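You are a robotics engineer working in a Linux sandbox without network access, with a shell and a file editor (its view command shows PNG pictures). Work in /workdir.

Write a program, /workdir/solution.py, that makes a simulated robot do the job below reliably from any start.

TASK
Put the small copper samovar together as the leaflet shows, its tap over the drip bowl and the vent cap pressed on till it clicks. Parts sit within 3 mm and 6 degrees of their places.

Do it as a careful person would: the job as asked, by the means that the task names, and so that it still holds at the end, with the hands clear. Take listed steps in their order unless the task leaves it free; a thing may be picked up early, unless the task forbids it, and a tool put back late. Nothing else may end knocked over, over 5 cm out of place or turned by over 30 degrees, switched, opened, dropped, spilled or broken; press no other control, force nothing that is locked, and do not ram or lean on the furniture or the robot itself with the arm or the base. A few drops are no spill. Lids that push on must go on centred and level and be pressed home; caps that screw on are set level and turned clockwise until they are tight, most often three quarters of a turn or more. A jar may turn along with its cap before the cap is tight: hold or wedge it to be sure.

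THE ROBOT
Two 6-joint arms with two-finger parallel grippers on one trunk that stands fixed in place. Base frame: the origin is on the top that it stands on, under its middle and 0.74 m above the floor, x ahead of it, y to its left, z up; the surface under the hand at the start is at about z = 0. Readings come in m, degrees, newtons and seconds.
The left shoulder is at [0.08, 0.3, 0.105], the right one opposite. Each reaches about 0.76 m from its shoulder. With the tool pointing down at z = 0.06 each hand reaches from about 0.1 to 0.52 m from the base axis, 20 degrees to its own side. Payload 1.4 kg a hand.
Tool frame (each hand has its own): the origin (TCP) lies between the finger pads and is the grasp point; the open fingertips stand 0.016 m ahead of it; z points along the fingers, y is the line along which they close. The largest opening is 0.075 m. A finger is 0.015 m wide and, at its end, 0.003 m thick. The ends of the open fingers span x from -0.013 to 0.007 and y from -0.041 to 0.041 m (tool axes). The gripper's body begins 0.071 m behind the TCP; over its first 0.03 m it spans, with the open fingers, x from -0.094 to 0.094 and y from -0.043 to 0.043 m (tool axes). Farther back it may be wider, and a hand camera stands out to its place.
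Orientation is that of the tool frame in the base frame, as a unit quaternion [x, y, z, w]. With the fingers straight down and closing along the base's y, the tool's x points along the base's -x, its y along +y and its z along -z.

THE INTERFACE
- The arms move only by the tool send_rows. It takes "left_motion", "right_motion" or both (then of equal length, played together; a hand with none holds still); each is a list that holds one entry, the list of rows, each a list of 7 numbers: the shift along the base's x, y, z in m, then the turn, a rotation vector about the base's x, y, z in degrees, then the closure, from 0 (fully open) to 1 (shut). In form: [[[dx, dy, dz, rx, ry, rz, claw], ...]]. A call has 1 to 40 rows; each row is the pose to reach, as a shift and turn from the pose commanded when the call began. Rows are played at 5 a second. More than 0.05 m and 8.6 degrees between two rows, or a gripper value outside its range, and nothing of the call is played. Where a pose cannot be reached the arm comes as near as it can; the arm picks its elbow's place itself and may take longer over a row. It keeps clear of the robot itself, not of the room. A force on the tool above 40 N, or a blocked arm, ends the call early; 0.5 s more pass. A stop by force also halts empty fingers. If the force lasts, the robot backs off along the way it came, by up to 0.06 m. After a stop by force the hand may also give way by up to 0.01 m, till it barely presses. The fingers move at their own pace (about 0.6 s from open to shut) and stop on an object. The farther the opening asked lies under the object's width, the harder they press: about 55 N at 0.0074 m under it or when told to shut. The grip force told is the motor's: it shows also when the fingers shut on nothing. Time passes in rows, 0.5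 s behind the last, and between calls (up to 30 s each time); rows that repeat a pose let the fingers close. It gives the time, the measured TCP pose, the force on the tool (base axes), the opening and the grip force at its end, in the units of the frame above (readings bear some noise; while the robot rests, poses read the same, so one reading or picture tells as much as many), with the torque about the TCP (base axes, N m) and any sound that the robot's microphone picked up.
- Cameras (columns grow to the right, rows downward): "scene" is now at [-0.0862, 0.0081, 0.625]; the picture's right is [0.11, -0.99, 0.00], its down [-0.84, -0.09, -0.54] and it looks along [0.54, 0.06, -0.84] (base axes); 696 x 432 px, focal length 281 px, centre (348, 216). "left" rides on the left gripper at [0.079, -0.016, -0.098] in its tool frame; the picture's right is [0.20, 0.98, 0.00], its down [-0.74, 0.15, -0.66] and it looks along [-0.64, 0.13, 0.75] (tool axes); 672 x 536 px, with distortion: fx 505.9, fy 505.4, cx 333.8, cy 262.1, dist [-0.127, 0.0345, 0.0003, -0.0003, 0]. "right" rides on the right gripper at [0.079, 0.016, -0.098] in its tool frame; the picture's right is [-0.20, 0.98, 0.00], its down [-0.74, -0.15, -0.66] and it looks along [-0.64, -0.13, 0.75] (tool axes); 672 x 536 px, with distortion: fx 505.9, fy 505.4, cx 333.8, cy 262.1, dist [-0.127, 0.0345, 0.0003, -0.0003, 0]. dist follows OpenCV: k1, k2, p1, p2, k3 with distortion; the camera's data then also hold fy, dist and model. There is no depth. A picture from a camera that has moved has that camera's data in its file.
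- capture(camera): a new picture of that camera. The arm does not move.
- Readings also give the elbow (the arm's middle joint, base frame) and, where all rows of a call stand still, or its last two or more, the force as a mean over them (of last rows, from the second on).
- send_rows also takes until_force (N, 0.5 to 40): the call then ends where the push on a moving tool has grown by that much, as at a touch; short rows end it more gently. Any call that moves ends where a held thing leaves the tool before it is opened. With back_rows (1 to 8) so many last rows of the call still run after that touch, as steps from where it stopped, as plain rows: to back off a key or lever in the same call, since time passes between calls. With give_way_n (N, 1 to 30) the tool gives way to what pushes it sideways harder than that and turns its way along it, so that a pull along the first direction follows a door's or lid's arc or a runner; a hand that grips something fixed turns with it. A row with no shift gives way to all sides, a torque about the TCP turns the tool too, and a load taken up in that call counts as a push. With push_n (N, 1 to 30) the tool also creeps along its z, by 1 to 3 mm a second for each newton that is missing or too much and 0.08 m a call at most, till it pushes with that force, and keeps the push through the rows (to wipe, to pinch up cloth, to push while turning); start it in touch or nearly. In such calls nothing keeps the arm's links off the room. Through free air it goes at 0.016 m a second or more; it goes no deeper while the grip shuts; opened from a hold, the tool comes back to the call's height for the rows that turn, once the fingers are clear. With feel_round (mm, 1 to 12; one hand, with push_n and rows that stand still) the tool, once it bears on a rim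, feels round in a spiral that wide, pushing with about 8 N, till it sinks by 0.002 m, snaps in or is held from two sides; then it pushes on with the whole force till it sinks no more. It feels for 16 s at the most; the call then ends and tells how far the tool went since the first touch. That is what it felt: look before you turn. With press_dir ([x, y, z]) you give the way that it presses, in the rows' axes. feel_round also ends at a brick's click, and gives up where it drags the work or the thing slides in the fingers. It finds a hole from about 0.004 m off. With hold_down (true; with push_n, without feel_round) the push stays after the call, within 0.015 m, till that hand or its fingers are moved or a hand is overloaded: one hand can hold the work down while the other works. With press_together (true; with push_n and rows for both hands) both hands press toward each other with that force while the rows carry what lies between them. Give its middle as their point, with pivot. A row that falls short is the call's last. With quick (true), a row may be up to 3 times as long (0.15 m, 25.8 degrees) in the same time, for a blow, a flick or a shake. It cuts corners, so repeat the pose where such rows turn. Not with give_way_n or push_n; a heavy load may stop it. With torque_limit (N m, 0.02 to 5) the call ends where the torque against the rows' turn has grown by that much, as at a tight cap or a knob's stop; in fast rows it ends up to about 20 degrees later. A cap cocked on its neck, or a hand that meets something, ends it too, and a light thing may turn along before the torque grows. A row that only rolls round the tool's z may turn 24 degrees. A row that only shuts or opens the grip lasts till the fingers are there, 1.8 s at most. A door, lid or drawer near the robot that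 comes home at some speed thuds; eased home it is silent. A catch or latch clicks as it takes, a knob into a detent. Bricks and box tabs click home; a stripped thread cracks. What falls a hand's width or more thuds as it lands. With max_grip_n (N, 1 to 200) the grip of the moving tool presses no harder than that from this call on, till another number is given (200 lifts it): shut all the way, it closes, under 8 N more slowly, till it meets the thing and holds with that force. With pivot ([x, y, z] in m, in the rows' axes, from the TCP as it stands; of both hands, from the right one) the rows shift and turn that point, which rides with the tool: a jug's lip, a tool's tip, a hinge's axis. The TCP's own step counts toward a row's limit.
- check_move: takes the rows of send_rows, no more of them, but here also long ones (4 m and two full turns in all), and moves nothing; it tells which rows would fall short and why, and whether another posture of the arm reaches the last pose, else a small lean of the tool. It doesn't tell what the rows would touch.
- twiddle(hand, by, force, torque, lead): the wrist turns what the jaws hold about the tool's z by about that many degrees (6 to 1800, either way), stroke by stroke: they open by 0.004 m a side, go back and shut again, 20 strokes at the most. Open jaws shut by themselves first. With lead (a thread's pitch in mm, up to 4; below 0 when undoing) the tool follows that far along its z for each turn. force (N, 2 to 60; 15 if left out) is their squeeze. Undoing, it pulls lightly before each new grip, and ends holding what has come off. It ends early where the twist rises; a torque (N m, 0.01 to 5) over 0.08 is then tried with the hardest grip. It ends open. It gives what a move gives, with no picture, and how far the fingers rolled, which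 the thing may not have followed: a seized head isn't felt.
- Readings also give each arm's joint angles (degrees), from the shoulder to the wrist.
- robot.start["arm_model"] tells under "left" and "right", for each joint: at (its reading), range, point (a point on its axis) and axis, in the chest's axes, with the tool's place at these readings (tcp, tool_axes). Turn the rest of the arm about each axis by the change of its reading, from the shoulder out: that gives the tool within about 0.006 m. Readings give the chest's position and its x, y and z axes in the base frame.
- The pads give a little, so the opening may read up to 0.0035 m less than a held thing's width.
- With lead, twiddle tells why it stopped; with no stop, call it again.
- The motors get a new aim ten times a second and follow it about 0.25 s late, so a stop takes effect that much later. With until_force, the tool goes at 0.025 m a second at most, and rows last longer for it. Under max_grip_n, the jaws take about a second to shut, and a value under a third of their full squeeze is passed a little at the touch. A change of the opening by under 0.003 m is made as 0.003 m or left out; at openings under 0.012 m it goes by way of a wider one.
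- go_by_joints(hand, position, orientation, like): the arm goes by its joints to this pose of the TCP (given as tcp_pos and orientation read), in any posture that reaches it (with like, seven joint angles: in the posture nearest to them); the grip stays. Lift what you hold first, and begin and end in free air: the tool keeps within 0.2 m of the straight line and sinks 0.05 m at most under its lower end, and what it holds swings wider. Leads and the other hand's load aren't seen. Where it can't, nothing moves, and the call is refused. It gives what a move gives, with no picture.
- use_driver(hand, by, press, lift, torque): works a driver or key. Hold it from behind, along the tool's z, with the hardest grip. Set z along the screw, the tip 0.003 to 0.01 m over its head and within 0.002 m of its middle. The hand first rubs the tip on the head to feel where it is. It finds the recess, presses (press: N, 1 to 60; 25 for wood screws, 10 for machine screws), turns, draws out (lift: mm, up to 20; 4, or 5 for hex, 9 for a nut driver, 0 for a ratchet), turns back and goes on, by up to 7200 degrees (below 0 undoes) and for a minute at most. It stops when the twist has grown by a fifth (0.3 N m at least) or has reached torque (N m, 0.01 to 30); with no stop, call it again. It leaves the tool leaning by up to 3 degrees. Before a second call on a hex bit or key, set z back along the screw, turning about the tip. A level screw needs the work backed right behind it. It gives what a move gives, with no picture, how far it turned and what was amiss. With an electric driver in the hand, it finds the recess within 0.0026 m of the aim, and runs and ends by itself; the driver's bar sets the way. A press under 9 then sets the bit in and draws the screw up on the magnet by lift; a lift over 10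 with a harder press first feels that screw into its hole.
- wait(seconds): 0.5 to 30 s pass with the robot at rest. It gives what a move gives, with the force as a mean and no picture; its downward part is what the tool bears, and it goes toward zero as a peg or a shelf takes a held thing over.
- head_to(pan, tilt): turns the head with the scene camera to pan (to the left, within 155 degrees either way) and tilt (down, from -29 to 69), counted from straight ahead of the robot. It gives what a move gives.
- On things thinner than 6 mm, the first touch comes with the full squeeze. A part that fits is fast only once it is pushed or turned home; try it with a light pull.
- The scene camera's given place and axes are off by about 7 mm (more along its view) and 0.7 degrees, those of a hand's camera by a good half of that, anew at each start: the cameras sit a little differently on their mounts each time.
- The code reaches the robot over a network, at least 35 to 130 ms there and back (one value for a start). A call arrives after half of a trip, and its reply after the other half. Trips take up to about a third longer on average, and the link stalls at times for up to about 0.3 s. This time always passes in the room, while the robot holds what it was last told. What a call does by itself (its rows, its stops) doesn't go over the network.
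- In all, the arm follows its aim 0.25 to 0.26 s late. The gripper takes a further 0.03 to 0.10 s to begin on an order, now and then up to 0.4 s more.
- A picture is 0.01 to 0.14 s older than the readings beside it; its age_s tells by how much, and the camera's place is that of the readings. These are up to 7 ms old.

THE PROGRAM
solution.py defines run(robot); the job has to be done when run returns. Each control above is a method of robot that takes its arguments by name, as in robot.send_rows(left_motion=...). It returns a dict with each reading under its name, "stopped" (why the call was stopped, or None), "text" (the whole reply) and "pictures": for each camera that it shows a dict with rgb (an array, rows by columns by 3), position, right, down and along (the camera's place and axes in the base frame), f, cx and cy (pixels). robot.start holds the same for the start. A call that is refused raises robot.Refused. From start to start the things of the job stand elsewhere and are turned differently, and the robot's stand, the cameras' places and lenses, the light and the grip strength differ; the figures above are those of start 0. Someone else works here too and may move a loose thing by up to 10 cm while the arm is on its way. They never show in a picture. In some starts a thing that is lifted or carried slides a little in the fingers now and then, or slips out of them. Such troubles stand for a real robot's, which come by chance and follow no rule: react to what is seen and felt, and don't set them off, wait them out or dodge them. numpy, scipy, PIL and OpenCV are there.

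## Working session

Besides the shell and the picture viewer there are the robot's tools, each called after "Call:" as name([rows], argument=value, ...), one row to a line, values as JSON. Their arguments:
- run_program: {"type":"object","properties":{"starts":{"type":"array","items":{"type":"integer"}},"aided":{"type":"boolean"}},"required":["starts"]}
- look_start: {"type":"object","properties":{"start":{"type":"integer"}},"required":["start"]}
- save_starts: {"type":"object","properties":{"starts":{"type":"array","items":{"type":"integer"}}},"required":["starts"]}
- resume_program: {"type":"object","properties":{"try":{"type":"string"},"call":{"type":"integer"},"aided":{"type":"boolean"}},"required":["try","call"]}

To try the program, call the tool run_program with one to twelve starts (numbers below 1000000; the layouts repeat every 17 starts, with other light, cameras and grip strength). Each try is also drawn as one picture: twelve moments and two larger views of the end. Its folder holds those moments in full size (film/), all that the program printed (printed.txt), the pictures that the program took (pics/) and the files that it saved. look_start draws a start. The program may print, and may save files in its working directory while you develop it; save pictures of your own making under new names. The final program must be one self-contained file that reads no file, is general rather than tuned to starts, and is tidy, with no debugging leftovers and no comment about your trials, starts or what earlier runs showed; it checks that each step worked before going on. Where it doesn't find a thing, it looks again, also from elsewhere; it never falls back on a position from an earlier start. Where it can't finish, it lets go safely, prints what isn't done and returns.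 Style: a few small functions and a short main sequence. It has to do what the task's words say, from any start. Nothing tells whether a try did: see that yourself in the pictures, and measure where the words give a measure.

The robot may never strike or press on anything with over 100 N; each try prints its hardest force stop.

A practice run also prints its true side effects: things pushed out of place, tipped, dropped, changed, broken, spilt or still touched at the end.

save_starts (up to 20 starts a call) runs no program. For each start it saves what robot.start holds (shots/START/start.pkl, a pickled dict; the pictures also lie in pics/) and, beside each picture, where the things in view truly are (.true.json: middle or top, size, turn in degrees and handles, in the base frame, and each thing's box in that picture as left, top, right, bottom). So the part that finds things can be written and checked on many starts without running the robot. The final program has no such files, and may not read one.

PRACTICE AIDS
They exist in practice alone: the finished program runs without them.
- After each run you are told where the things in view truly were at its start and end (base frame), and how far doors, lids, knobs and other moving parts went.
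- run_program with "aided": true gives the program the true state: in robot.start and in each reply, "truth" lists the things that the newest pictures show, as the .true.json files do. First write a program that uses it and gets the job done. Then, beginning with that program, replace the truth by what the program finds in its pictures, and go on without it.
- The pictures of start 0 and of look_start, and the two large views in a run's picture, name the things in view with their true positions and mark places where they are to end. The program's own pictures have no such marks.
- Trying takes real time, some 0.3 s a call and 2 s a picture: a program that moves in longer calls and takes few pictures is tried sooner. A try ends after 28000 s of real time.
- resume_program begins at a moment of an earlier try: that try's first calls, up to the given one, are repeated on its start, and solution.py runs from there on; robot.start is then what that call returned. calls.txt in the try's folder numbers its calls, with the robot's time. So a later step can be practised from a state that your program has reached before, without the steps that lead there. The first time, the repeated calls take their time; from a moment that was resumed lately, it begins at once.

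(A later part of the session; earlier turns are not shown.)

```bash
cd /workdir; ls; wc -l src/*.py dev/*.py; cat build.sh; cat src/1_geometry.py src/2_parts.py
```

```text
__pycache__
build.sh
dev
pics
runs
shots
show_true.py
solution.py
src
start0
   200 src/1_geometry.py
   125 src/2_parts.py
   129 src/3_vision.py
   161 src/4_arm.py
   134 src/5_belief.py
   164 src/6_plan.py
   192 src/8_job.py
    10 src/9_main.py
    20 dev/aided.py
    51 dev/arm0.py
    29 dev/base0.py
    22 dev/cal0.py
    22 dev/cal1.py
    37 dev/cal2.py
    12 dev/crop.py
    15 dev/d1.py
     8 dev/ed.py
    10 dev/f0.py
     9 dev/f1.py
    63 dev/f2.py
   152 dev/geo.py
    49 dev/kin.py
    68 dev/match.py
    57 dev/models.py
    16 dev/mont.py
    38 dev/plansim.py
    61 dev/shapefit.py
    27 dev/sv.py
    17 dev/t1.py
    65 dev/tail.py
  1963 total
#!/bin/bash
# build.sh [dev files...]: src/*.py + given dev files -> solution.py
cd /workdir; cat src/[0-9]*.py > solution.py; for f in "$@"; do cat dev/$f.py >> solution.py; done; python3 -m py_compile solution.py
"""Puts the small copper samovar together, in the order of its leaflet.

Every part has a small solid model whose outline is fitted to the pictures. One Kalman filter holds where the parts
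are and how far each arm and hand camera lies from its readings. A planner picks the hand, the grip and the way.
Lengths are in m (models in mm), angles in radians, and poses are 4 x 4 matrices in the base frame.
"""
import cv2
import numpy as np
from numpy.linalg import inv, norm
from scipy.linalg import block_diag
from scipy.sparse.csgraph import dijkstra
from scipy.spatial import ConvexHull, cKDTree
from scipy.spatial.transform import Rotation

MM, DEG = 1e-3, np.pi / 180
X, Y, Z = range(3)


class Trouble(Exception):
    """A step did not work out."""


# ---------------------------------------------------------------- poses

def unit(v):
    return v / np.maximum(norm(v, axis=-1, keepdims=True), 1e-12)


def pose(p=(0, 0, 0), R=np.eye(3)):
    T = np.zeros(np.broadcast_shapes(np.shape(p)[:-1], np.shape(R)[:-2]) + (4, 4))
    T[..., :3, :3], T[..., :3, 3], T[..., 3, 3] = R, p, 1
    return T


def shift(x=0., y=0., z=0.):
    return pose(np.stack(np.broadcast_arrays(x, y, z), -1))


def turn(axis, angle):
    T = shift(np.zeros(np.shape(angle)))
    i, j = (axis + 1) % 3, (axis + 2) % 3
    T[..., i, i] = T[..., j, j] = np.cos(angle)
    T[..., j, i], T[..., i, j] = np.sin(angle), -np.sin(angle)
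    return T


def apply(T, points):
    return points @ T[..., :3, :3].swapaxes(-1, -2) + T[..., None, :3, 3]


def nudge(step):
    """The pose for a shift and a rotation vector; twist undoes it."""
    return pose(step[..., :3], Rotation.from_rotvec(step[..., 3:]).as_matrix())


def twist(T):
    return np.concatenate([T[..., :3, 3], Rotation.from_matrix(T[..., :3, :3]).as_rotvec()], -1)


def adjoint(T):
    """Carries small twists out of the frame T."""
    R = T[:3, :3]
    return np.block([[R, np.cross(T[:3, 3], R.T).T], [0 * R, R]])


def spread(mm, degrees):
    """The covariance of a pose, from its standard deviations."""
    return np.diag(np.r_[np.ones(3) * mm * MM, np.ones(3) * degrees * DEG] ** 2)


def yaw_of(T):
    return np.arctan2(T[1, 0] - T[0, 1], T[0, 0] + T[1, 1])


def tilt_of(T):
    return np.arccos(np.clip(T[..., 2, 2], -1, 1))


def upright(T):
    return pose(T[:3, 3]) @ turn(Z, yaw_of(T))


# ---------------------------------------------------------------- solids

def ring(radius, step):
    a = np.linspace(0, 2 * np.pi, max(8, int(2 * np.pi * radius / step)), endpoint=False)
    return np.c_[np.cos(a), np.sin(a), 0 * a]


def between(a, b, step):
    n = max(1, round(norm(b - a) / step))
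    return a + np.outer((np.arange(n) + .5) / n, b - a)


class Lathe:
    """A turned solid. Its profile (r, z) runs counterclockwise; a third number says whether that ring shows."""

    def __init__(self, profile, at=(0, 0, 0), axis=(0, 0, 1)):
        self.rz = np.array([p[:2] for p in profile]) * MM
        z = unit(np.array(axis, float))
        x = unit(np.cross([0, 1, 0] if abs(z[1]) < .9 else [0, 0, 1], z))
        self.T = pose(np.array(at) * MM, np.c_[x, np.cross(z, x), z])
        self.back = inv(self.T)
        self.run = np.diff(self.rz, axis=0)
        self.normal = unit(self.run[:, ::-1] * [1, -1])
        bend = (self.normal[1:] * self.normal[:-1]).sum(1)
        self.shows = [p[2] if len(p) > 2 else b < .82 for p, b in zip(profile[1:], bend)]

    def cloud(self, step):
        rings = np.vstack([self.rz] + [between(a, b, step) for a, b in zip(self.rz, self.rz[1:])])
        return apply(self.T, np.vstack([ring(r, step) * r + [0, 0, z] for r, z in rings]))

    def edges(self, eye, step):
        """Points and directions of the lines that face the eye."""
        e = apply(self.back, eye)[0]
        points, ways = [], []
        for i, (r, z) in enumerate(self.rz[1:-1]):
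            u = ring(r, step)
            a, b = (nr * (u @ e - r) + nz * (e[2] - z) > 0 for nr, nz in self.normal[i:i + 2])
            u = u[a | b if self.shows[i] else a ^ b]
            points.append(u * r + [0, 0, z])
            ways.append(u[:, [1, 0, 2]] * [-1, 1, 0])
        for (r, z), (dr, dz), (nr, nz) in zip(self.rz, self.run, self.normal):
            cos = (nr * r + nz * (z - e[2])) / max(nr * norm(e[:2]), 1e-9)
            if nr > .05 and abs(cos) < .97 and np.hypot(dr, dz) > step / 2:
                for a in np.arctan2(e[1], e[0]) + np.arccos(cos) * np.array([1, -1]):
                    u = np.array([np.cos(a), np.sin(a), 0])
                    start, way = r * u + [0, 0, z], dr * u + [0, 0, dz]
                    points.append(between(start, start + way, step))
                    ways.append(unit(way) + 0 * points[-1])
        return apply(self.T, np.vstack(points)), np.vstack(ways) @ self.T[:3, :3].T

    def hit(self, eye, points):
        """How far along each ray from the eye to a point the solid is first met (1 is at the point)."""
        e = apply(self.back, eye)[0]
        v = (apply(self.back, points) - e)[:, None]
        (nr, nz), (r0, z0) = self.normal.T, self.rz[:-1].T
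        k0, k1 = nr * r0 - nz * (e[2] - z0), -nz * v[..., 2]
        a = nr ** 2 * (v[..., :2] ** 2).sum(-1) - k1 ** 2
        b = nr ** 2 * (v[..., :2] @ e[:2]) - k0 * k1
        root = np.sqrt(np.maximum(b * b - a * (nr ** 2 * (e[:2] @ e[:2]) - k0 ** 2), 0))
        t = np.array([-b + root, -b - root]) / np.where(abs(a) < 1e-14, 1e-14, a)
        met = e + t[..., None] * v
        dr, dz = np.hypot(met[..., 0], met[..., 1]) - r0, met[..., 2] - z0
        along = (dr * self.run[:, 0] + dz * self.run[:, 1]) / (self.run ** 2).sum(1)
        real = (t > 0) & (along >= 0) & (along <= 1) & (abs(nr * dr + nz * dz) < 1e-6)
        return np.where(real, t, np.inf).min((0, 2))


class Block:
    """The convex hull of some corners; one that isn't drawn only hides what lies behind it."""

    def __init__(self, corners, drawn=True):
        hull = ConvexHull(np.array(corners) * MM)
        self.corners, self.faces, self.planes = hull.points, hull.simplices, hull.equations
        self.lines = [(np.delete(face, k), i, j) for i, face in enumerate(self.faces)
                      for k, j in enumerate(hull.neighbors[i])
                      if drawn and i < j and self.planes[i, :3] @ self.planes[j, :3] < .9995]

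    def cloud(self, step):
        faces = self.corners[self.faces]
        return np.vstack([self.corners] + [between(a, p, step) for a, b, c in faces for p in between(b, c, step)])

    def edges(self, eye, step):
        front = self.planes @ np.r_[eye, 1] > 0
        points, ways = [np.zeros((0, 3))], [np.zeros((0, 3))]
        for (a, b), i, j in self.lines:
            if front[i] ^ front[j] or front[i] and self.planes[i, :3] @ self.planes[j, :3] < .5:
                points.append(between(self.corners[a], self.corners[b], step))
                ways.append(unit(self.corners[b] - self.corners[a]) + 0 * points[-1])
        return np.vstack(points), np.vstack(ways)

    def hit(self, eye, points):
        rate = (points - eye) @ self.planes[:, :3].T
        t = -(self.planes @ np.r_[eye, 1]) / np.where(abs(rate) < 1e-12, 1e-12, rate)
        enter, leave = np.where(rate < 0, t, -np.inf).max(1), np.where(rate >= 0, t, np.inf).min(1)
        return np.where((enter < leave) & (enter > 0), enter, np.inf)


def box(xs, ys, zs, drawn=False):
    return Block([(x, y, z) for x in xs for y in ys for z in zs], drawn)


def tube(radius, *path):
    lengths = norm(np.diff(path, axis=0), axis=1)
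    return [Lathe([(0, 0), (radius, 0, 0), (radius, n, 0), (0, n)], a, np.subtract(b, a))
            for a, b, n in zip(path, path[1:], lengths)]


def hidden(solids, eye, points):
    limit = 1 - .7 * MM / norm(points - eye, axis=1)
    return np.any([solid.hit(eye, points) < limit for solid in solids], 0)


def cloud(solids, step):
    """Points on the surface, about one in each cube of that size."""
    points = np.vstack([solid.cloud(step) for solid in solids])
    return points[np.unique(np.round(points / step), axis=0, return_index=True)[1]]


# ---------------------------------------------------------------- the samovar's parts

TRAY_FLOOR, WIDEST = 6 * MM, 75 * MM
PITCHES = np.arange(-10, 51, 10) * DEG
HEADINGS = np.arange(24) * 15 * DEG
TURNS = turn(Z, HEADINGS)


class Part:
    """A part's frame stands at the middle of its underside; on the finished samovar all x axes point to the back.

    It sits at seat (mm) on its parent and first meets it entry mm above that. It is taken across width mm (for
    each of the HEADINGS, 0 where it can't be), with the fingertips tip mm above its underside, and it is the same
    after each 1 / folds of a turn.
    """

    def __init__(self, name, solids, parent=None, seat=(0, 0, 0), entry=0, width=0, tip=0, folds=len(HEADINGS)):
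        self.name, self.solids, self.parent, self.folds = name, solids, parent, folds
        self.seat, self.entry, self.tip = np.array(seat) * MM, entry * MM, tip * MM
        self.widths = np.resize(width, len(HEADINGS)) * MM
        self.gaps = np.minimum(self.widths + 14 * MM, WIDEST)
        self.cloud, self.sparse = cloud(solids, 2.5 * MM), cloud(solids, 12 * MM)
        self.middle = np.array([0, 0, self.cloud[:, 2].max() / 2])
        self.radius = norm(self.cloud[:, :2], axis=1).max()
        self.turns = TURNS[::len(HEADINGS) // folds]
        self.grips = TURNS @ (shift(z=self.tip + 6 * MM * abs(np.sin(PITCHES))) @ turn(Y, np.pi - PITCHES)
                              @ shift(z=-14 * MM))[:, None]
        self.doubt = np.zeros((6, 6))
        self.T = self.holder = None
        self.seated = False

    def where(self):
        return self.holder.tool() @ self.T if self.holder else self.T

    def home(self):
        """Where it belongs, as its parent now stands."""
        return upright(self.parent.T @ pose(self.seat))

    def stray(self, mm, degrees, rise=.3, tilt=.2):
        """A covariance for its pose; a turn that can't be seen is left out."""
        return spread(np.r_[mm, mm, rise], np.r_[tilt, tilt, degrees if self.folds < len(HEADINGS) else 0])


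def foot_solids():
    return [Lathe([(0, 0), (62, 0), (62, 4), (49.5, 4), (48, 8.7, 1), (34.4, 15, 0), (30.8, 22.7, 0), (30.8, 40.5, 0),
                   (33, 44), (25.9, 44, 1), (24.6, 42, 1), (24.6, 21.6), (0, 21.6)]),
            Lathe([(0, 0), (34, 0), (34, 4), (20.5, 4), (20.5, 10), (19.3, 10), (17.5, 8.5), (17.5, 4), (0, 4)],
                  (-108, 0, 0)),
            box((-50, -85), (-26, 26), (0, 4.8))]


def tank_solids():
    solids = [Lathe([(0, 0), (23.3, 0), (23.3, 5.8), (44.8, 20, 0), (53.2, 35.7, 0), (56.3, 53.1, 0), (56.3, 80),
                     (58.9, 80), (58.9, 89.2), (54.8, 89.2), (54.8, 50), (40, 25), (19.7, 25), (19.7, 127.2),
                     (16.7, 128), (16.6, 128), (16.6, 60), (0, 60)]),
              Lathe([(0, 25), (5.9, 25), (9.7, 26.1), (9.7, 46.1), (6.2, 46.1), (6.2, 32), (0, 32)], (-84, 0, 0)),
              *tube(4, (-50, 0, 38), (-78, 0, 38)),
              *tube(3.6, (-90, 0, 34.2), (-101.6, 0, 32.3), (-107.3, 0, 28.5), (-107.3, 0, 17.1))]
    for y in (1, -1):
        solids.append(Lathe([(0, -19), (5.4, -19), (5.4, 19), (0, 19)], (0, 78.9 * y, 76.9), (1, 0, 0)))
        for x in (16, -16):
            solids += tube(2, (x, 55 * y, 58.5), (x, 73.6 * y, 61.2), (x, 78.9 * y, 73))
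    return solids


def key_solids():
    corners = np.arange(7) * 2 * np.pi / 7
    return [Lathe([(0, 0), (3.6, 0), (4.5, 2), (4.5, 14), (8.8, 14), (8.8, 16.8), (3, 19.9), (0, 19.9)]),
            Block([(x, 14.3 * np.sin(a), 30.5 + 12.9 * np.cos(a)) for x in (-2.7, 2.7) for a in corners])]


def lid_solids():
    knob = [(0, 8), (5.8, 8), (5.8, 11.1, 0), (7, 21.3), (1.3, 27), (0, 27)]
    return [Lathe([(20.4, 22.6), (20.4, 0), (55.4, 0), (55.4, 5.6), (60, 5.6), (60, 7.6), (26, 9.7), (26, 22.6),
                   (20.4, 22.6), (20.4, 0)]),
            Lathe(knob, (0, 47, 0)), Lathe(knob, (0, -47, 0)),
            Lathe([(0, 8), (3.8, 8), (3.8, 15.4), (0, 15.4)], (43.1, 0, 0))]


def teapot_solids():
    return [Lathe([(0, 0), (22.1, 0), (22.1, 8.2), (27.9, 11.8, 0), (35.7, 19.2, 1), (37.7, 31.1, 1), (34.2, 40, 0),
                   (23.2, 46.3), (23.2, 52.5, 1), (23.2, 56), (18.6, 56), (18.7, 54, 0), (18.7, 44), (30, 30),
                   (0, 12)]),
            *tube(4.5, (0, 33, 22.8), (0, 50, 29.3), (0, 54.6, 45.4), (0, 62.5, 52)),
            *tube(3.9, (0, -28, 41.9), (0, -51.6, 46.3), (0, -59, 41.5), (0, -60.8, 30.4), (0, -54.8, 21.9),
                  (0, -33, 18.1))]


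def samovar():
    """The parts in the leaflet's order."""
    foot = Part('foot', foot_solids(), folds=1)
    grate = Part('grate', [Lathe([(0, 0), (23, 0), (23, 4.3), (6.1, 4.3), (6.1, 20.8), (5, 23), (0, 23)])],
                 foot, (0, 0, 21.6), entry=22.4, width=12.2, tip=8)
    bowl = Part('drip bowl', [Lathe([(0, 0), (16.8, 0), (16.8, 6), (28.2, 14), (28.2, 26), (25.5, 26), (25.5, 12.1),
                                     (0, 10)])],
                foot, (-108, 0, 4), entry=6, width=56.4, tip=8)
    tank = Part('tank', tank_solids(), foot, (0, 0, 38), entry=6, width=39.4, tip=94, folds=1)
    key = Part('tap key', key_solids(), tank, (-84, 0, 32), entry=14, width=[28, 0, 0, 0, 0, 0, 5.4, 0, 0, 0, 0, 0],
               tip=21, folds=2)
    lid = Part('lid', lid_solids(), tank, (0, 0, 83.5), entry=44.5, width=52, tip=12, folds=1)
    cap = Part('vent cap', [Lathe([(0, 0), (7.6, 0), (7.6, 13.8), (2.9, 18), (0, 18)])],
               lid, (43.1, 0, 8.6), entry=7, width=15.2, tip=4)
    crown = Part('crown', [Lathe([(16.5, 28), (16.5, 18.7), (21.4, 18.7), (21.4, 0), (26.1, 0), (26.1, 19.7, 0),
                                  (30.1, 25.6), (30.1, 36), (25.1, 36), (23.2, 34), (23.2, 28), (16.5, 28),
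                                  (16.5, 18.7)])],
                 tank, (0, 0, 107), entry=21, width=60.2, tip=20)
    teapot = Part('teapot', teapot_solids(), crown, (0, 0, 28), entry=8, width=46.4, tip=48, folds=1)
    infuser = Part('infuser', [Lathe([(0, 0), (16.4, 0), (17.8, .8), (17.8, 29.9), (23, 29.9), (23, 39), (16.1, 39),
                                      (14.8, 36.3), (14.8, 2.7), (0, 2.7)])],
                   teapot, (0, 0, 26), entry=30, width=46, tip=31)
    top = Part('teapot lid', [Lathe([(0, 0), (12.2, 0), (12.2, 6.1), (23, 6.1), (23, 7.9), (5.1, 11.3), (6.8, 22.8),
                                     (4, 26), (0, 26)])],
               infuser, (0, 0, 33), entry=6, width=13.6, tip=13)
    return [foot, grate, bowl, tank, key, lid, cap, crown, teapot, infuser, top]


def furniture():
    """The tray's rim, the wooden block on it, and the ledge with the leaflet, from the tray's middle."""
    rim = [box((x - 8, x + 8), (-310, 310), (0, 20)) for x in (-157, 157)]
    rim += [box((-165, 165), (y - 8, y + 8), (0, 20)) for y in (-302, 302)]
    leaflet = Block([(x, y, z) for x, z in ((225, 60), (245, 60), (420, 325)) for y in (-260, 260)])
    return np.vstack([cloud(rim + [box((-145, -95), (-135, -85), (0, 30))], 4 * MM),
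                      cloud([box((205, 260), (-600, 600), (0, 65)), leaflet], 12 * MM)])
```

```bash
cd /workdir; cat src/3_vision.py src/4_arm.py
```

```text
# ---------------------------------------------------------------- fitting models to pictures

class View:
    """A picture with its lens and its edges."""

    def __init__(self, picture):
        self.rgb = np.asarray(picture['rgb'], np.float32)
        self.size = np.array(self.rgb.shape[1::-1])
        self.f = np.array([picture['f'], picture.get('fy', picture['f'])])
        self.centre = np.array([picture['cx'], picture['cy']])
        self.dist = np.array(picture.get('dist', np.zeros(5)), float)
        axes = np.c_[picture['right'], picture['down'], picture['along']]
        self.T = pose(picture['position'], Rotation.from_matrix(axes).as_matrix())
        smooth = cv2.GaussianBlur(16 * np.sqrt(self.rgb + 10), (0, 0), .8)
        self.gx, self.gy = cv2.Sobel(smooth, -1, 1, 0, scale=.125), cv2.Sobel(smooth, -1, 0, 1, scale=.125)
        self.bearings = np.array([self.evidence(a) for a in np.arange(8) * np.pi / 8])

    def evidence(self, angle):
        """A half-size map of the edges that face this way, less what clutter alone would give."""
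        c, s = np.float32([np.cos(angle), np.sin(angle)])
        across, along = norm(c * self.gx + s * self.gy, axis=-1), norm(c * self.gy - s * self.gx, axis=-1)
        edges = cv2.pyrDown(cv2.dilate(self.sureness(across, along), np.ones((3, 3))))
        return edges - .6 * cv2.blur(edges, (15, 15))

    @staticmethod
    def sureness(across, along):
        clean = np.maximum(across - 2 * along, 0) ** 2
        return clean / (clean + 9)

    def project(self, points):
        x, y = (points[:, :2] / np.maximum(points[:, 2:], .01)).T
        k1, k2, p1, p2, k3 = self.dist
        r2 = np.minimum(x * x + y * y, 1.5)
        g = 1 + r2 * (k1 + r2 * (k2 + r2 * k3)) + 2 * (p1 * y + p2 * x)
        return np.c_[x * g + p2 * r2, y * g + p1 * r2] * self.f + self.centre

    def shows(self, points):
        px = self.project(points)
        return ((px > 3) & (px < self.size - 4)).all(1) & (points[:, 2] > .02)

    def outline(self, solids, T, screens=(), gap=4):
        """The visible lines of solids at T (camera frame), as points and directions about gap pixels apart."""
        eye = inv(T)[:3, 3]
        points, ways = (np.vstack(x) for x in zip(*(s.edges(eye, gap * norm(eye) / self.f[0]) for s in solids)))
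        keep = self.shows(apply(T, points))
        for others, at in [(solids, T), *screens]:
            back = inv(at)
            keep[keep] = ~hidden(others, back[:3, 3], apply(back @ T, points[keep]))
        return points[keep], ways[keep]

    def trace(self, T, points, ways):
        """The pixels of outline points, and the normals there."""
        px = self.project(apply(T, points))
        tangent = unit(self.project(apply(T, points + 1e-4 * ways)) - px)
        return px, tangent[:, ::-1] * [1, -1]

    def rates(self, T, points, normals):
        """How many pixels the points move along their normals for a twist of the solid."""
        seen = apply(T, points)
        g = normals * self.f / seen[:, 2:]
        g = np.c_[g, -(g * seen[:, :2]).sum(1) / seen[:, 2]] @ T[:3, :3]
        return np.c_[g, np.cross(points, g)]

    def snap(self, px, normals, sigma):
        """The way along each normal to the likeliest edge, and a weight for it."""
        steps = np.arange(-int(2.5 * sigma + 2), int(2.5 * sigma + 2) + 1)
        at = np.float32(px[:, None] + steps[:, None] * normals[:, None])
        gx, gy = (cv2.remap(g, at[..., 0], at[..., 1], cv2.INTER_LINEAR) for g in (self.gx, self.gy))
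        nx, ny = normals.T[..., None, None]
        across, along = norm(gx * nx + gy * ny, axis=-1), norm(gy * nx - gx * ny, axis=-1)
        a, b, c = across[:, :-2], across[:, 1:-1], across[:, 2:]
        way = steps[1:-1] + np.clip(.5 * (a - c) / np.minimum(a - 2 * b + c, -1e-6), -1, 1)
        weight = ((b >= a) & (b > c)) * self.sureness(b, along[:, 1:-1]) * np.exp(-.5 * (way / sigma) ** 2)
        best = np.arange(len(px)), weight.argmax(1)
        return way[best], weight[best]

    def slide(self, px, normals, reach):
        """How well an outline meets the edges for each shift within reach pixels, and those shifts."""
        r = int(reach / 2) + 1
        maps = np.pad(self.bearings, ((0, 0), (r, r), (r, r)))
        facing = np.round(np.arctan2(normals[:, 1], normals[:, 0]) * 8 / np.pi).astype(int) % 8
        total = sum(maps[k, v:v + 2 * r + 1, u:u + 2 * r + 1] for (u, v), k in zip(np.int32(px / 2 + .5), facing))
        return total / (len(px) + 10), 2 * np.stack(np.meshgrid(*[np.arange(-r, r + 1)] * 2), -1)

    def refine(self, solids, T, guess, stiffness, screens):
        """Pulls the outline onto the edges. Gives the share that fits, the pose and what the edges tell of it."""
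        for i, sigma in enumerate((3, 3, 2, 2, 1.3, 1.3, 1, 1)):
            if i % 3 == 0:
                points, ways = self.outline(solids, T, screens)
            if len(points) < 10:
                return 0., T, np.zeros((6, 6))
            px, normals = self.trace(T, points, ways)
            way, weight = self.snap(px, normals, sigma)
            J = self.rates(T, points, normals)
            pull = J.T * weight / sigma ** 2
            T = T @ nudge(np.linalg.solve(pull @ J + stiffness, pull @ way - stiffness @ twist(inv(guess) @ T)))
        return weight.sum() / (len(weight) + 5), T, pull @ J

    def hunches(self, solids, middle, guess, cov, screens):
        """Rough poses at which the outline meets edges, each with a score."""
        seen = apply(guess, middle)[0]
        ray, far = unit(seen) @ guess[:3, :3], norm(seen)
        J = np.r_[self.rates(guess, np.array([middle, middle]), np.eye(2)), [np.r_[ray, np.cross(middle, ray)]]]
        S = J @ cov @ J.T
        gain, layers = cov @ J.T @ inv(S), int(50 * S[2, 2] ** .5 / far + .5)
        rarity = inv(S + np.diag([2, 2, (.02 * far) ** 2]))
        for depth in np.arange(-layers, layers + 1) * .04 * far:
            T = guess @ nudge(gain @ [0, 0, depth])
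            points, ways = self.outline(solids, T, screens, 6)
            if len(points) >= 10:
                score, moves = self.slide(*self.trace(T, points, ways), 3.5 * max(S[0, 0], S[1, 1]) ** .5 + 2)
                moves = np.dstack([moves, np.full(score.shape, depth)])
                score = score - .004 * (moves @ rarity * moves).sum(-1)
                peaks = score >= cv2.dilate(score, np.ones((5, 5)))
                for k in np.argsort(-score[peaks])[:3]:
                    yield score[peaks][k], guess @ nudge(gain @ moves[peaks][k])

    def locate(self, solids, middle, guess, cov, screens=(), turns=np.eye(4)[None], tries=4):
        """The best fit near the guess, or near the guess after one of the turns; with the turn that it took."""
        found = []
        for other in turns:
            back = adjoint(inv(other))
            start, doubt = guess @ other, back @ cov @ back.T
            found += [(score, T, start, inv(doubt), other)
                      for score, T in self.hunches(solids, middle, start, doubt, screens)]
        found = [(1, guess, guess, inv(cov), np.eye(4))] + sorted(found, key=lambda f: -f[0])[:tries]
        return max([(*self.refine(solids, *f[1:4], screens), f[4]) for f in found], key=lambda f: f[0])


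# ---------------------------------------------------------------- the robot

LOW, HIGH = np.array([[-148, -88, 28, -88, -75, -118], [148, 118, 175, 88, 75, 118]]) * DEG
FINGER = [(12.7, -6, 5.9, .1, 2.8), (-14.3, -26.9, 6, .1, 7.5), (-49, -57.4, 7, 5.7, 21.2), (-71, -75, 8, 2, 24)]
TRUNK = [Lathe([(0, 0), (55, 0), (55, 20), (35, 70), (0, 70)]), *tube(30, (0, 0, 0), (-150, 0, 600))]
PEDESTAL = [Lathe([(0, 0), (55, 0), (55, 150), (0, 150)]), box((-40, 40), (-105, 105), (0, 12))]


def finger_solids(gap):
    """Both fingers in the tool frame; FINGER lists cross sections as z, x from and to, y from and to."""
    return [Block([(x, side * (y + gap / MM / 2), z) for z, *span in sections for x in span[:2] for y in span[2:]])
            for side in (1, -1) for sections in (FINGER[:2], FINGER[1:])]


def hand_balls(gap, side):
    """Centres and radii of balls that fill the fingers, and with some margin the gripper and its camera."""
    balls = [(x, y, -91, 26, 0) for x in (-76, -40, -4) for y in (-42, 0, 42)]
    balls += [(-44, 0, -125, 45, 0), (-44, 0, -166, 45, 0), (25, 0, -115, 24, 0), (55, 8 * side, -108, 24, 0),
              (82, 16 * side, -103, 27, 0)]
    for z in (14, 9, 3, -4, -13, -24, -38, -54):
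        x0, x1, y0, y1 = (np.interp(-z, [-s[0] for s in FINGER], [s[k] for s in FINGER]) for k in range(1, 5))
        r = (y1 - y0) / 2
        balls += [(x, way * (y0 + r), z, r, way) for x in np.linspace(x0 + r, x1 - r, 4) for way in (1, -1)]
    balls = np.array(balls)
    return balls[:, :3] * MM + np.multiply.outer(gap, balls[:, 4:] * [0, .5, 0]), balls[:, 3] * MM


def rates(function, error):
    """How the pose that the function gives twists with each entry of the error."""
    return twist(inv(function(error)) @ function(error + 1e-6 * np.eye(len(error)))).T / 1e-6


class Head:
    """The scene camera, and how far it lies from its given place."""

    def __init__(self, robot):
        self.robot, self.error, self.doubt = robot, np.zeros(6), spread(np.r_[5, 5, 9], .6)

    def picture(self):
        self.view = View(self.robot.capture(camera='scene')['pictures']['scene'])

    def camera(self, error):
        return self.view.T @ nudge(error)


class Arm:
    """An arm with its gripper and camera.

    Its error holds the joints' zero offsets and twists of the tool (a drift that changes with the posture), of the
    camera's mount and of the arm's stand.
    """
    DRIFT = spread(.5, .12)

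    def __init__(self, robot, name):
        self.robot, self.name, self.side = robot, name, -1 if name == 'left' else 1
        self.base = shift(*robot.start['arm_model'][name]['point'][0][:2])
        self.error = np.zeros(24)
        self.doubt = block_diag(np.diag(np.r_[1.2, .8, .8, 3.5, 1.5, 2] * DEG) ** 2, self.DRIFT,
                                spread(np.r_[3.5, 3.5, 5], .3), spread(3, .4))
        self.note(robot.start)
        self.aim, self.gap, self.load, self.span = self.reading, WIDEST, None, 0
        self.mount = inv(self.reading) @ View(robot.start['pictures'][name]).T
        self.q_seen = self.q

    def note(self, reply):
        self.reply, self.opening = reply, reply[self.name + '_opening']
        self.reading = pose(reply[self.name + '_tcp_pos'],
                            Rotation.from_quat(reply[self.name + '_orientation']).as_matrix())
        self.q = self.solve(self.reading)

    def frames(self, q):
        """The poses of the upper arm, the forearm, the wrist and the tool."""
        upper = self.base @ turn(Z, q[..., 0]) @ shift(.02, 0, .105) @ turn(Y, q[..., 1])
        fore = upper @ shift(z=.264) @ turn(Y, q[..., 2])
        wrist = fore @ shift(-.06, 0, .245) @ turn(Y, q[..., 3])
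        return upper, fore, wrist, wrist @ shift(z=.074) @ turn(X, q[..., 4]) @ turn(Z, q[..., 5]) @ shift(.044, 0, .1663)

    def solve(self, T):
        """The joint angles for a tool pose; where it is too far off, the elbow comes out below its range."""
        W = inv(self.base) @ T @ shift(-.044, 0, -.1663)
        yaw = np.arctan2(W[..., 1, 3], W[..., 0, 3])
        W = turn(Z, -yaw) @ W
        lean = np.arctan2(W[..., 0, 2], W[..., 2, 2]) % (2 * np.pi)
        r, z = W[..., 0, 3] - .02 - .074 * np.sin(lean), W[..., 2, 3] - .105 - .074 * np.cos(lean)
        upper, fore = .264, np.hypot(.06, .245)
        bend = np.arccos(np.clip((r * r + z * z - upper ** 2 - fore ** 2) / (2 * upper * fore), -1, 1))
        shoulder = np.arctan2(r, z) - np.arctan2(fore * np.sin(bend), upper + fore * np.cos(bend))
        elbow = bend + np.arctan2(.06, .245)
        return np.stack([yaw, shoulder, elbow, lean - shoulder - elbow, -np.arcsin(np.clip(W[..., 1, 2], -1, 1)),
                         np.arctan2(W[..., 1, 0], W[..., 1, 1])], -1)

    def tool(self, error=None, q=None):
        """Where the tool truly is."""
        error, q = self.error if error is None else error, self.q if q is None else q
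        stand = self.base @ nudge(error[..., 18:]) @ inv(self.base)
        return stand @ self.frames(q + error[..., :6])[3] @ nudge(error[..., 6:12])

    def joints(self, T):
        """The joint readings at which the tool truly is at T."""
        stand = self.base @ nudge(self.error[18:]) @ inv(self.base)
        return self.solve(inv(stand) @ T @ inv(nudge(self.error[6:12]))) - self.error[:6]

    def camera(self, error):
        return self.tool(error) @ self.mount @ nudge(error[..., 12:18])

    def picture(self):
        self.view = View(self.robot.capture(camera=self.name)['pictures'][self.name])
        self.q = self.solve(pose(self.reading[:3, 3], (self.view.T @ inv(self.mount))[:3, :3]))

    def balls(self, q, gap):
        """Centres and radii of balls round the hand and the links, and the hand's distance from the upper arm."""
        upper, fore, wrist, _ = self.frames(q + self.error[:6])
        centres, radii = hand_balls(gap, self.side)
        centres = apply(self.tool(q=q), centres)
        local = apply(inv(upper), centres)
        local[..., 2] -= np.clip(local[..., 2], 0, .264)
        links = [apply(fore, np.array([[0, 0, 0], [-.04, 0, .06], [-.06, 0, .12], [-.06, 0, .18], [-.06, 0, .245]])),
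                 apply(wrist, np.array([[.04, 0, .074]])), apply(upper, np.array([[0, 0, .15], [0, 0, .21]]))]
        return (np.concatenate([centres, *links], -2), np.r_[radii, [.05] * 8],
                (norm(local, axis=-1) - radii).min(-1) - .05)

    def play(self, poses, rest=1, **options):
        """Sends the tool through poses as the readings count them."""
        claw = float(np.clip(1 - self.gap / WIDEST, 0, 1))
        poses = [*poses, *[poses[-1]] * rest]
        for first in range(0, len(poses), 20):
            part = np.array(poses[first:first + 20])
            rows = np.c_[part[:, :3, 3] - self.aim[:3, 3], twist(part @ inv(self.aim))[:, 3:] / DEG, [claw] * len(part)]
            self.note(self.robot.send_rows(**{self.name + '_motion': [rows.tolist()]}, **options))
            self.aim = part[-1]
            if self.reply['stopped'] or 'out of reach' in self.reply['text']:
                self.aim = self.reading
                raise Trouble(f'the {self.name} arm stopped: {self.reply["stopped"] or "out of reach"}')

    def swing(self, *postures):
        """Goes straight in the joints from one posture to the next."""
        poses, last = [], self.solve(self.aim)
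        for q in postures:
            way = self.frames(np.linspace(last, q, 50))[3]
            steps = twist(inv(way[:-1]) @ way[1:])
            rows = int(49 * max(norm(steps[:, :3], axis=1).max() / .04, norm(steps[:, 3:], axis=1).max() / .13)) + 1
            poses += [*self.frames(np.linspace(last, q, rows + 1)[1:])[3], way[-1]]
            last = q
        self.play(poses, rest=0)

    def steer(self, T, step=.02, **options):
        """Takes the tool straight to where it truly is at T, allowing for how far it now lags its aim."""
        want = self.frames(self.joints(T))[3]
        way = np.r_[want[:3, 3] - self.reading[:3, 3], twist(want @ inv(self.frames(self.q)[3]))[3:]]
        rows = int(max(norm(way[:3]) / step, norm(way[3:]) / .1)) + 1
        moves = nudge(np.linspace(0 * way, way, rows + 1)[1:])
        self.play(pose(self.aim[:3, 3] + moves[:, :3, 3], moves[:, :3, :3] @ self.aim[:3, :3]), **options)

    def move(self, way, **options):
        self.steer(pose(way) @ self.tool(), **options)

    def grip(self, gap, **options):
        self.gap = gap
        self.play([self.aim], rest=2, **options)
```

```bash
cd /workdir; cat src/5_belief.py src/6_plan.py
```

```text
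# ---------------------------------------------------------------- knowing where things are

class Belief:
    """A Kalman filter over the cameras' errors and the parts' poses. A held part's pose counts from the tool."""
    FOUND = .36

    def __init__(self, eyes, parts):
        self.eyes, self.parts = eyes, parts
        self.cov = block_diag(*[member.doubt for member in eyes + parts])
        first = 0
        for member in eyes + parts:
            member.slot = slice(first, first + len(member.doubt))
            first = member.slot.stop

    def select(self, part):
        return np.eye(len(self.cov))[part.slot]

    def loosen(self, part, cov):
        self.cov[part.slot, part.slot] += cov

    def forget(self, part, T, cov):
        part.T, self.cov[part.slot], self.cov[:, part.slot] = T, 0, 0
        self.loosen(part, cov)

    def correct(self, H, before, after, miss):
        """Takes in that H times the state, with covariance before, came out at miss with covariance after."""
        gain = self.cov @ H.T @ inv(before)
        self.cov -= gain @ (before - after) @ gain.T
        self.cov = (self.cov + self.cov.T) / 2
        step = gain @ miss
        for eye in self.eyes:
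            eye.error += step[eye.slot]
        for part in self.parts:
            if part.T is not None:
                part.T = part.T @ nudge(step[part.slot])

    def assume(self, H, miss, noise):
        """Takes in a constraint unless what has been seen speaks against it."""
        S = H @ self.cov @ H.T + noise
        if miss @ inv(S) @ miss > 30:
            return False
        self.correct(H, S, 0 * S, miss)
        return True

    def ground(self, part, height, mm=.3):
        """The part stands upright at that height."""
        miss = twist(inv(part.T) @ shift(z=height - part.T[2, 3]) @ upright(part.T))
        return self.assume(self.select(part)[2:5], miss[2:5], spread(mm, .2)[2:5, 2:5])

    def hand_over(self, part, arm, take):
        """Counts the part's pose from the tool as it is taken, and from the base again as it is let go."""
        held = inv(arm.tool()) @ part.T if take else part.T
        F = np.eye(len(self.cov))
        F[part.slot, arm.slot] = (-1 if take else 1) * adjoint(inv(held)) @ rates(arm.tool, arm.error)
        self.cov = F @ self.cov @ F.T
        part.T, part.holder, arm.load = (held, arm, part) if take else (arm.tool() @ held, None, None)

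    def wander(self, arm):
        """The drift is lost, little by little, as the posture changes."""
        kept = np.exp(-norm(arm.q - arm.q_seen) / (40 * DEG))
        drift = slice(arm.slot.start + 6, arm.slot.start + 12)
        arm.q_seen = arm.q
        arm.error[6:12] *= kept
        self.cov[drift] *= kept
        self.cov[:, drift] *= kept
        self.cov[drift, drift] += (1 - kept ** 2) * arm.DRIFT

    def expect(self, eye, part):
        """The part's pose in the camera's frame, and how that twists with the state."""
        guess, H = inv(eye.camera(eye.error)) @ part.where(), self.select(part)
        H[:, eye.slot] -= adjoint(inv(guess)) @ rates(eye.camera, eye.error)
        if part.holder:
            H[:, part.holder.slot] += adjoint(inv(part.T)) @ rates(part.holder.tool, part.holder.error)
        return guess, H

    def screens(self, eye, part):
        """What may hide the part from that camera."""
        back = inv(eye.camera(eye.error))
        screens = []
        if isinstance(eye, Arm):
            screens.append((finger_solids(eye.opening) + [box((-95, 28), (-90, 90), (-72, -90))], back @ eye.tool()))
        ray = apply(back @ part.where(), part.middle)[0]
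        for other in self.parts:
            if other is not part and other.T is not None:
                at = back @ other.where()
                middle = apply(at, other.middle)[0]
                nearest = ray * np.clip(middle @ ray / (ray @ ray), 0, 1)
                if norm(middle - nearest) < 1.3 * (other.radius + part.radius):
                    screens.append((other.solids, at))
        return screens

    def see(self, eye, part, stray, turns=np.eye(4)[None]):
        """Fits the part to the eye's last picture. Its pose is loosened by stray if it proves to have moved."""
        guess, H = self.expect(eye, part)
        S = H @ self.cov @ H.T + self.blur(part, guess)
        score, T, told, other = eye.view.locate(part.solids, part.middle, guess, S + stray, self.screens(eye, part), turns)
        if score < self.FOUND:
            return False
        if other[0, 0] < 1:
            F = np.eye(len(self.cov))
            F[part.slot, part.slot] = back = adjoint(inv(other))
            self.cov, part.T, stray = F @ self.cov @ F.T, part.T @ other, back @ stray @ back.T
            guess, H = self.expect(eye, part)
            S = H @ self.cov @ H.T + self.blur(part, guess)
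        pull = (told + inv(S + stray)) @ twist(inv(guess) @ T)
        odds = [pull @ inv(told + inv(C)) @ pull - np.linalg.slogdet(np.eye(6) + told @ C)[1] for C in (S, S + stray)]
        if odds[1] > odds[0] + 6 or other[0, 0] < 1:
            self.loosen(part, stray)
            S = S + stray
        after = inv(told + inv(S))
        self.correct(H, S, after, after @ pull)
        return True

    @staticmethod
    def blur(part, guess):
        """What one picture can't tell, as models and edges are true to a tenth of a millimetre only."""
        middle = apply(guess, part.middle)[0]
        depth = np.r_[middle @ guess[:3, :3], 0, 0, 0] * .1 * MM / part.radius
        about = adjoint(pose(part.middle))
        return np.outer(depth, depth) + about @ spread(.12, .15 * MM / part.radius / DEG) @ about.T

    def see_fingers(self, arm):
        """The fingers show where the camera sits on the hand."""
        at = shift(z=-20 * MM)
        solids = [Block(apply(inv(at), block.corners) / MM) for block in finger_solids(arm.opening)]
        guess, H = inv(arm.mount @ nudge(arm.error[12:18])) @ at, np.zeros((6, len(self.cov)))
        H[:, arm.slot.start + 12:arm.slot.start + 18] = -adjoint(inv(guess))
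        S = H @ self.cov @ H.T + spread(.25, .3)
        score, T, told, _ = arm.view.locate(solids, np.zeros(3), guess, S, tries=8)
        if score > self.FOUND:
            self.correct(H, S, inv(told + inv(S)), twist(inv(guess) @ T))
        return score


# ---------------------------------------------------------------- choosing grips and ways

BACK = 65 * MM
REGRIP = 6.


class Planner:
    """Rates postures against everything that stands about."""

    def __init__(self, arms, parts):
        self.arms, self.parts, self.tray = arms, parts, None
        self.furniture = furniture()
        self.fixed = np.vstack([cloud(TRUNK, 8 * MM)] + [apply(arm.base, cloud(PEDESTAL, 8 * MM)) for arm in arms])

    def floor(self, p):
        """The height of the tray or the table there."""
        return TRAY_FLOOR * (abs(apply(inv(self.tray), p[:3])[0, :2]) < (.16, .305)).all()

    def obstacles(self, without=None, mover=None):
        points = [self.fixed, apply(self.tray, self.furniture)]
        points += [apply(p.T, p.cloud) for p in self.parts if p.T is not None and p is not without and not p.holder]
        for arm in self.arms:
            if mover and arm is not mover:
                centres, radii, _ = arm.balls(arm.q, arm.opening)
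                points += [centres + np.outer(radii, way) for way in np.r_[np.eye(3), -np.eye(3)]]
        return cKDTree(np.vstack(points), balanced_tree=False)

    @staticmethod
    def room(arm, q, gap, tree, load=None):
        """How far the arm, and what it carries, keeps from everything in these postures, up to 30 mm."""
        centres, radii, room = arm.balls(q, gap)
        if load:
            centres = np.concatenate([centres, apply(arm.tool(q=q) @ load.T, load.sparse)], -2)
            radii = np.r_[radii, np.zeros(len(load.sparse))]
        for group in (radii < .015, radii >= .015):
            near = tree.query(centres[..., group, :], eps=.1, distance_upper_bound=.03 + radii[group].max())[0]
            room = np.minimum(room, (np.minimum(near, centres[..., group, 2]) - radii[group]).min(-1))
        return np.minimum(room, .03)

    def rate(self, arm, stations, gap, tree):
        """The cost of passing through each row of tool poses; infinite where one is out of reach or blocked."""
        q = arm.joints(stations)
        slack = np.minimum(q - LOW, HIGH - q).min((-1, -2))
        cost, reached = np.full(slack.shape, np.inf), (slack > 2 * DEG) & (np.ptp(q[..., 5], axis=-1) < 1)
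        if reached.any():
            q = q[reached]
            room = self.room(arm, q, np.broadcast_to(gap, cost.shape)[reached, None], tree)
            price = (4 * MM / np.maximum(room, 1e-4)).mean(-1) + 5 * DEG / slack[reached] + q[:, 0, 4] ** 2 + .2 * q[:, 0, 5] ** 2
            cost[reached] = np.where(room.min(-1) > 1.2 * MM, price, np.inf)
        return cost

    @staticmethod
    def rise(part, T, seated):
        """How far the part goes straight up from T before it may travel."""
        return max(part.entry + 20 * MM if seated else 0, 60 * MM - T[2, 3])

    def rate_grips(self, arm, part, T, tools, tree, seated=False, gap=None):
        """The cost of coming along the fingers to these tool poses and lifting the part from T, or the reverse."""
        tools = tools[..., None, :, :]
        lifted = shift(z=self.rise(part, T, seated) * np.array([.4, 1])) @ tools
        return self.rate(arm, np.concatenate([tools @ shift(z=-BACK * np.array([0, .25, .6, 1])), lifted], -3),
                         gap or part.gaps, tree)

    def own_fit(self, part):
        """What each grip costs for the part's own shape."""
        centres, radii = hand_balls(part.gaps[:, None], 0)
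        way = part.grips[..., None, :, :] @ shift(z=-BACK * np.array([0, .15, .3, .6]))
        room = (cKDTree(part.cloud).query(apply(way, centres))[0] - radii).min((-1, -2))
        lean = ((PITCHES[:, None] - 15 * DEG) / (35 * DEG)) ** 2
        return np.where((room > .3 * MM) & (part.widths > 0), 2 * MM / np.maximum(room, 2 * MM) + lean, np.inf)

    def spots(self, part, tree):
        """Free places to put the part down, spread over the middle of the table, and which turns of it fit there."""
        def room(T, points):
            points = apply(T, np.r_[points, points + [0, 0, .035]])
            return np.minimum(tree.query(points, eps=.1, distance_upper_bound=.04)[0].min(-1), .04)

        grid = np.array([shift(x, y, self.floor(np.r_[x, y, 0]))
                         for x in np.arange(.16, .51, .02) for y in np.arange(-.44, .45, .02)])
        free = room(grid, cloud(part.solids[:1], 12 * MM)) - .02 * norm(grid[:, :2, 3] - (.3, 0), axis=1)
        spots = []
        for T in grid[np.argsort(-free)][:(free > 8 * MM).sum()]:
            if len(spots) < 24 and all(norm(T[:2, 3] - other[:2, 3]) > .07 for other in spots):
                spots.append(T)
        spots = np.reshape(spots, (-1, 1, 4, 4)) @ TURNS
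        return spots, room(spots, part.sparse) > 12 * MM

    def outlook(self, part, tree):
        """What it costs to get the part home, by way of spots if need be: from each grip, and from each spot."""
        fit, home = self.own_fit(part), part.home()
        value = np.array([self.rate_grips(arm, part, home, home @ part.grips, tree, True) for arm in self.arms])
        value = np.tile(value.reshape(2, len(PITCHES), part.folds, -1).min(2), part.folds) + fit
        yield value, None, None
        spots, free = self.spots(part, tree)
        at = np.stack([self.rate_grips(arm, part, shift(), spots[:, :1, None] @ part.grips, tree)
                       for arm in self.arms], 1)
        at = np.stack([np.roll(at, -k, -1) for k in range(len(HEADINGS))], 1)
        at[~free] = np.inf
        for _ in range(2):
            rest = (at + value).min((2, 3, 4)) + REGRIP
            value = np.minimum(value, (at + rest[..., None, None, None]).min((0, 1)) + fit)
        yield value, spots, np.where(free, np.minimum(rest, 1e3), np.inf)

    def choose_grip(self, part, keep=None):
        """The hand and the grip (indices) with which to take the part; keep is favoured."""
        tree = self.obstacles(without=part)
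        now = np.array([self.rate_grips(arm, part, part.T, part.T @ part.grips, tree, part.seated) for arm in self.arms])
        if keep:
            now[keep] -= 1
        for value, _, _ in self.outlook(part, tree):
            total = now + value
            if total.min() < REGRIP + 2:
                break
        if np.isinf(total.min()):
            raise Trouble(f'no grip reaches the {part.name}')
        return np.unravel_index(total.argmin(), total.shape)

    def choose_place(self, part):
        """Where to take the held part: home, as a turn from its seat, or else to a spot."""
        arm, tree, home = part.holder, self.obstacles(without=part), part.home()
        gap = min(arm.span + 10 * MM, WIDEST)
        cost = self.rate_grips(arm, part, home, home @ part.turns @ inv(part.T), tree, True, gap)
        if np.isfinite(cost.min()):
            return part.turns[cost.argmin()], None
        *_, (_, spots, rest) = self.outlook(part, tree)
        cost = self.rate_grips(arm, part, shift(), spots @ inv(part.T), tree, False, gap) + rest
        if np.isinf(cost.min()):
            raise Trouble(f'there is no place to put the {part.name} down')
        return None, spots[np.unravel_index(cost.argmin(), cost.shape)]

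    def route(self, arm, goal):
        """Postures that lead the arm to the goal posture through free air."""
        tree, rng = self.obstacles(mover=arm), np.random.default_rng(0)
        gap, ends = max(arm.gap, arm.opening), np.array([arm.q, goal])
        tight = self.room(arm, ends, gap, tree, arm.load)

        def free(q):
            along = norm(arm.tool(q=q)[:, None, :3, 3] - arm.tool(q=ends)[:, :3, 3], axis=-1)
            need = np.minimum((np.minimum(.7 * tight, tight - MM) + .2 * along).min(1), 25 * MM)
            return self.room(arm, q, gap, tree, arm.load) > need

        raised = np.vstack([np.linspace(*ends, 3) + np.array([0, -1, .3, 0, 0, 0]) * k * DEG for k in (6, 14, 28)])
        for count in (0, 30, 120):
            extra = ends[0] + rng.random((count, 1)) * (ends[1] - ends[0])
            extra = np.r_[raised, extra + rng.normal(0, (.3, .4, .4, .4, .15, .2), (count, 6))]
            extra = np.clip(extra, LOW + .05, HIGH - .05)
            nodes = np.r_[ends, extra[free(extra)]]
            length = norm((nodes[:, None] - nodes) * (2, 2, 1.5, 1, 1, .7), axis=-1) + .1
            for _ in range(count + 30):
                total, before = dijkstra(length, indices=1, return_predecessors=True)
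                if np.isinf(total[0]):
                    break
                path = [0]
                while path[-1] != 1:
                    path.append(before[path[-1]])
                blocked = [(a, b) for a, b in zip(path, path[1:])
                           if not free(np.linspace(nodes[a], nodes[b], int(length[a, b] / .04) + 2)).all()]
                if not blocked:
                    return nodes[path[1:]]
                for a, b in blocked:
                    length[a, b] = length[b, a] = np.inf
        raise Trouble(f'the {arm.name} arm finds no free way')
```

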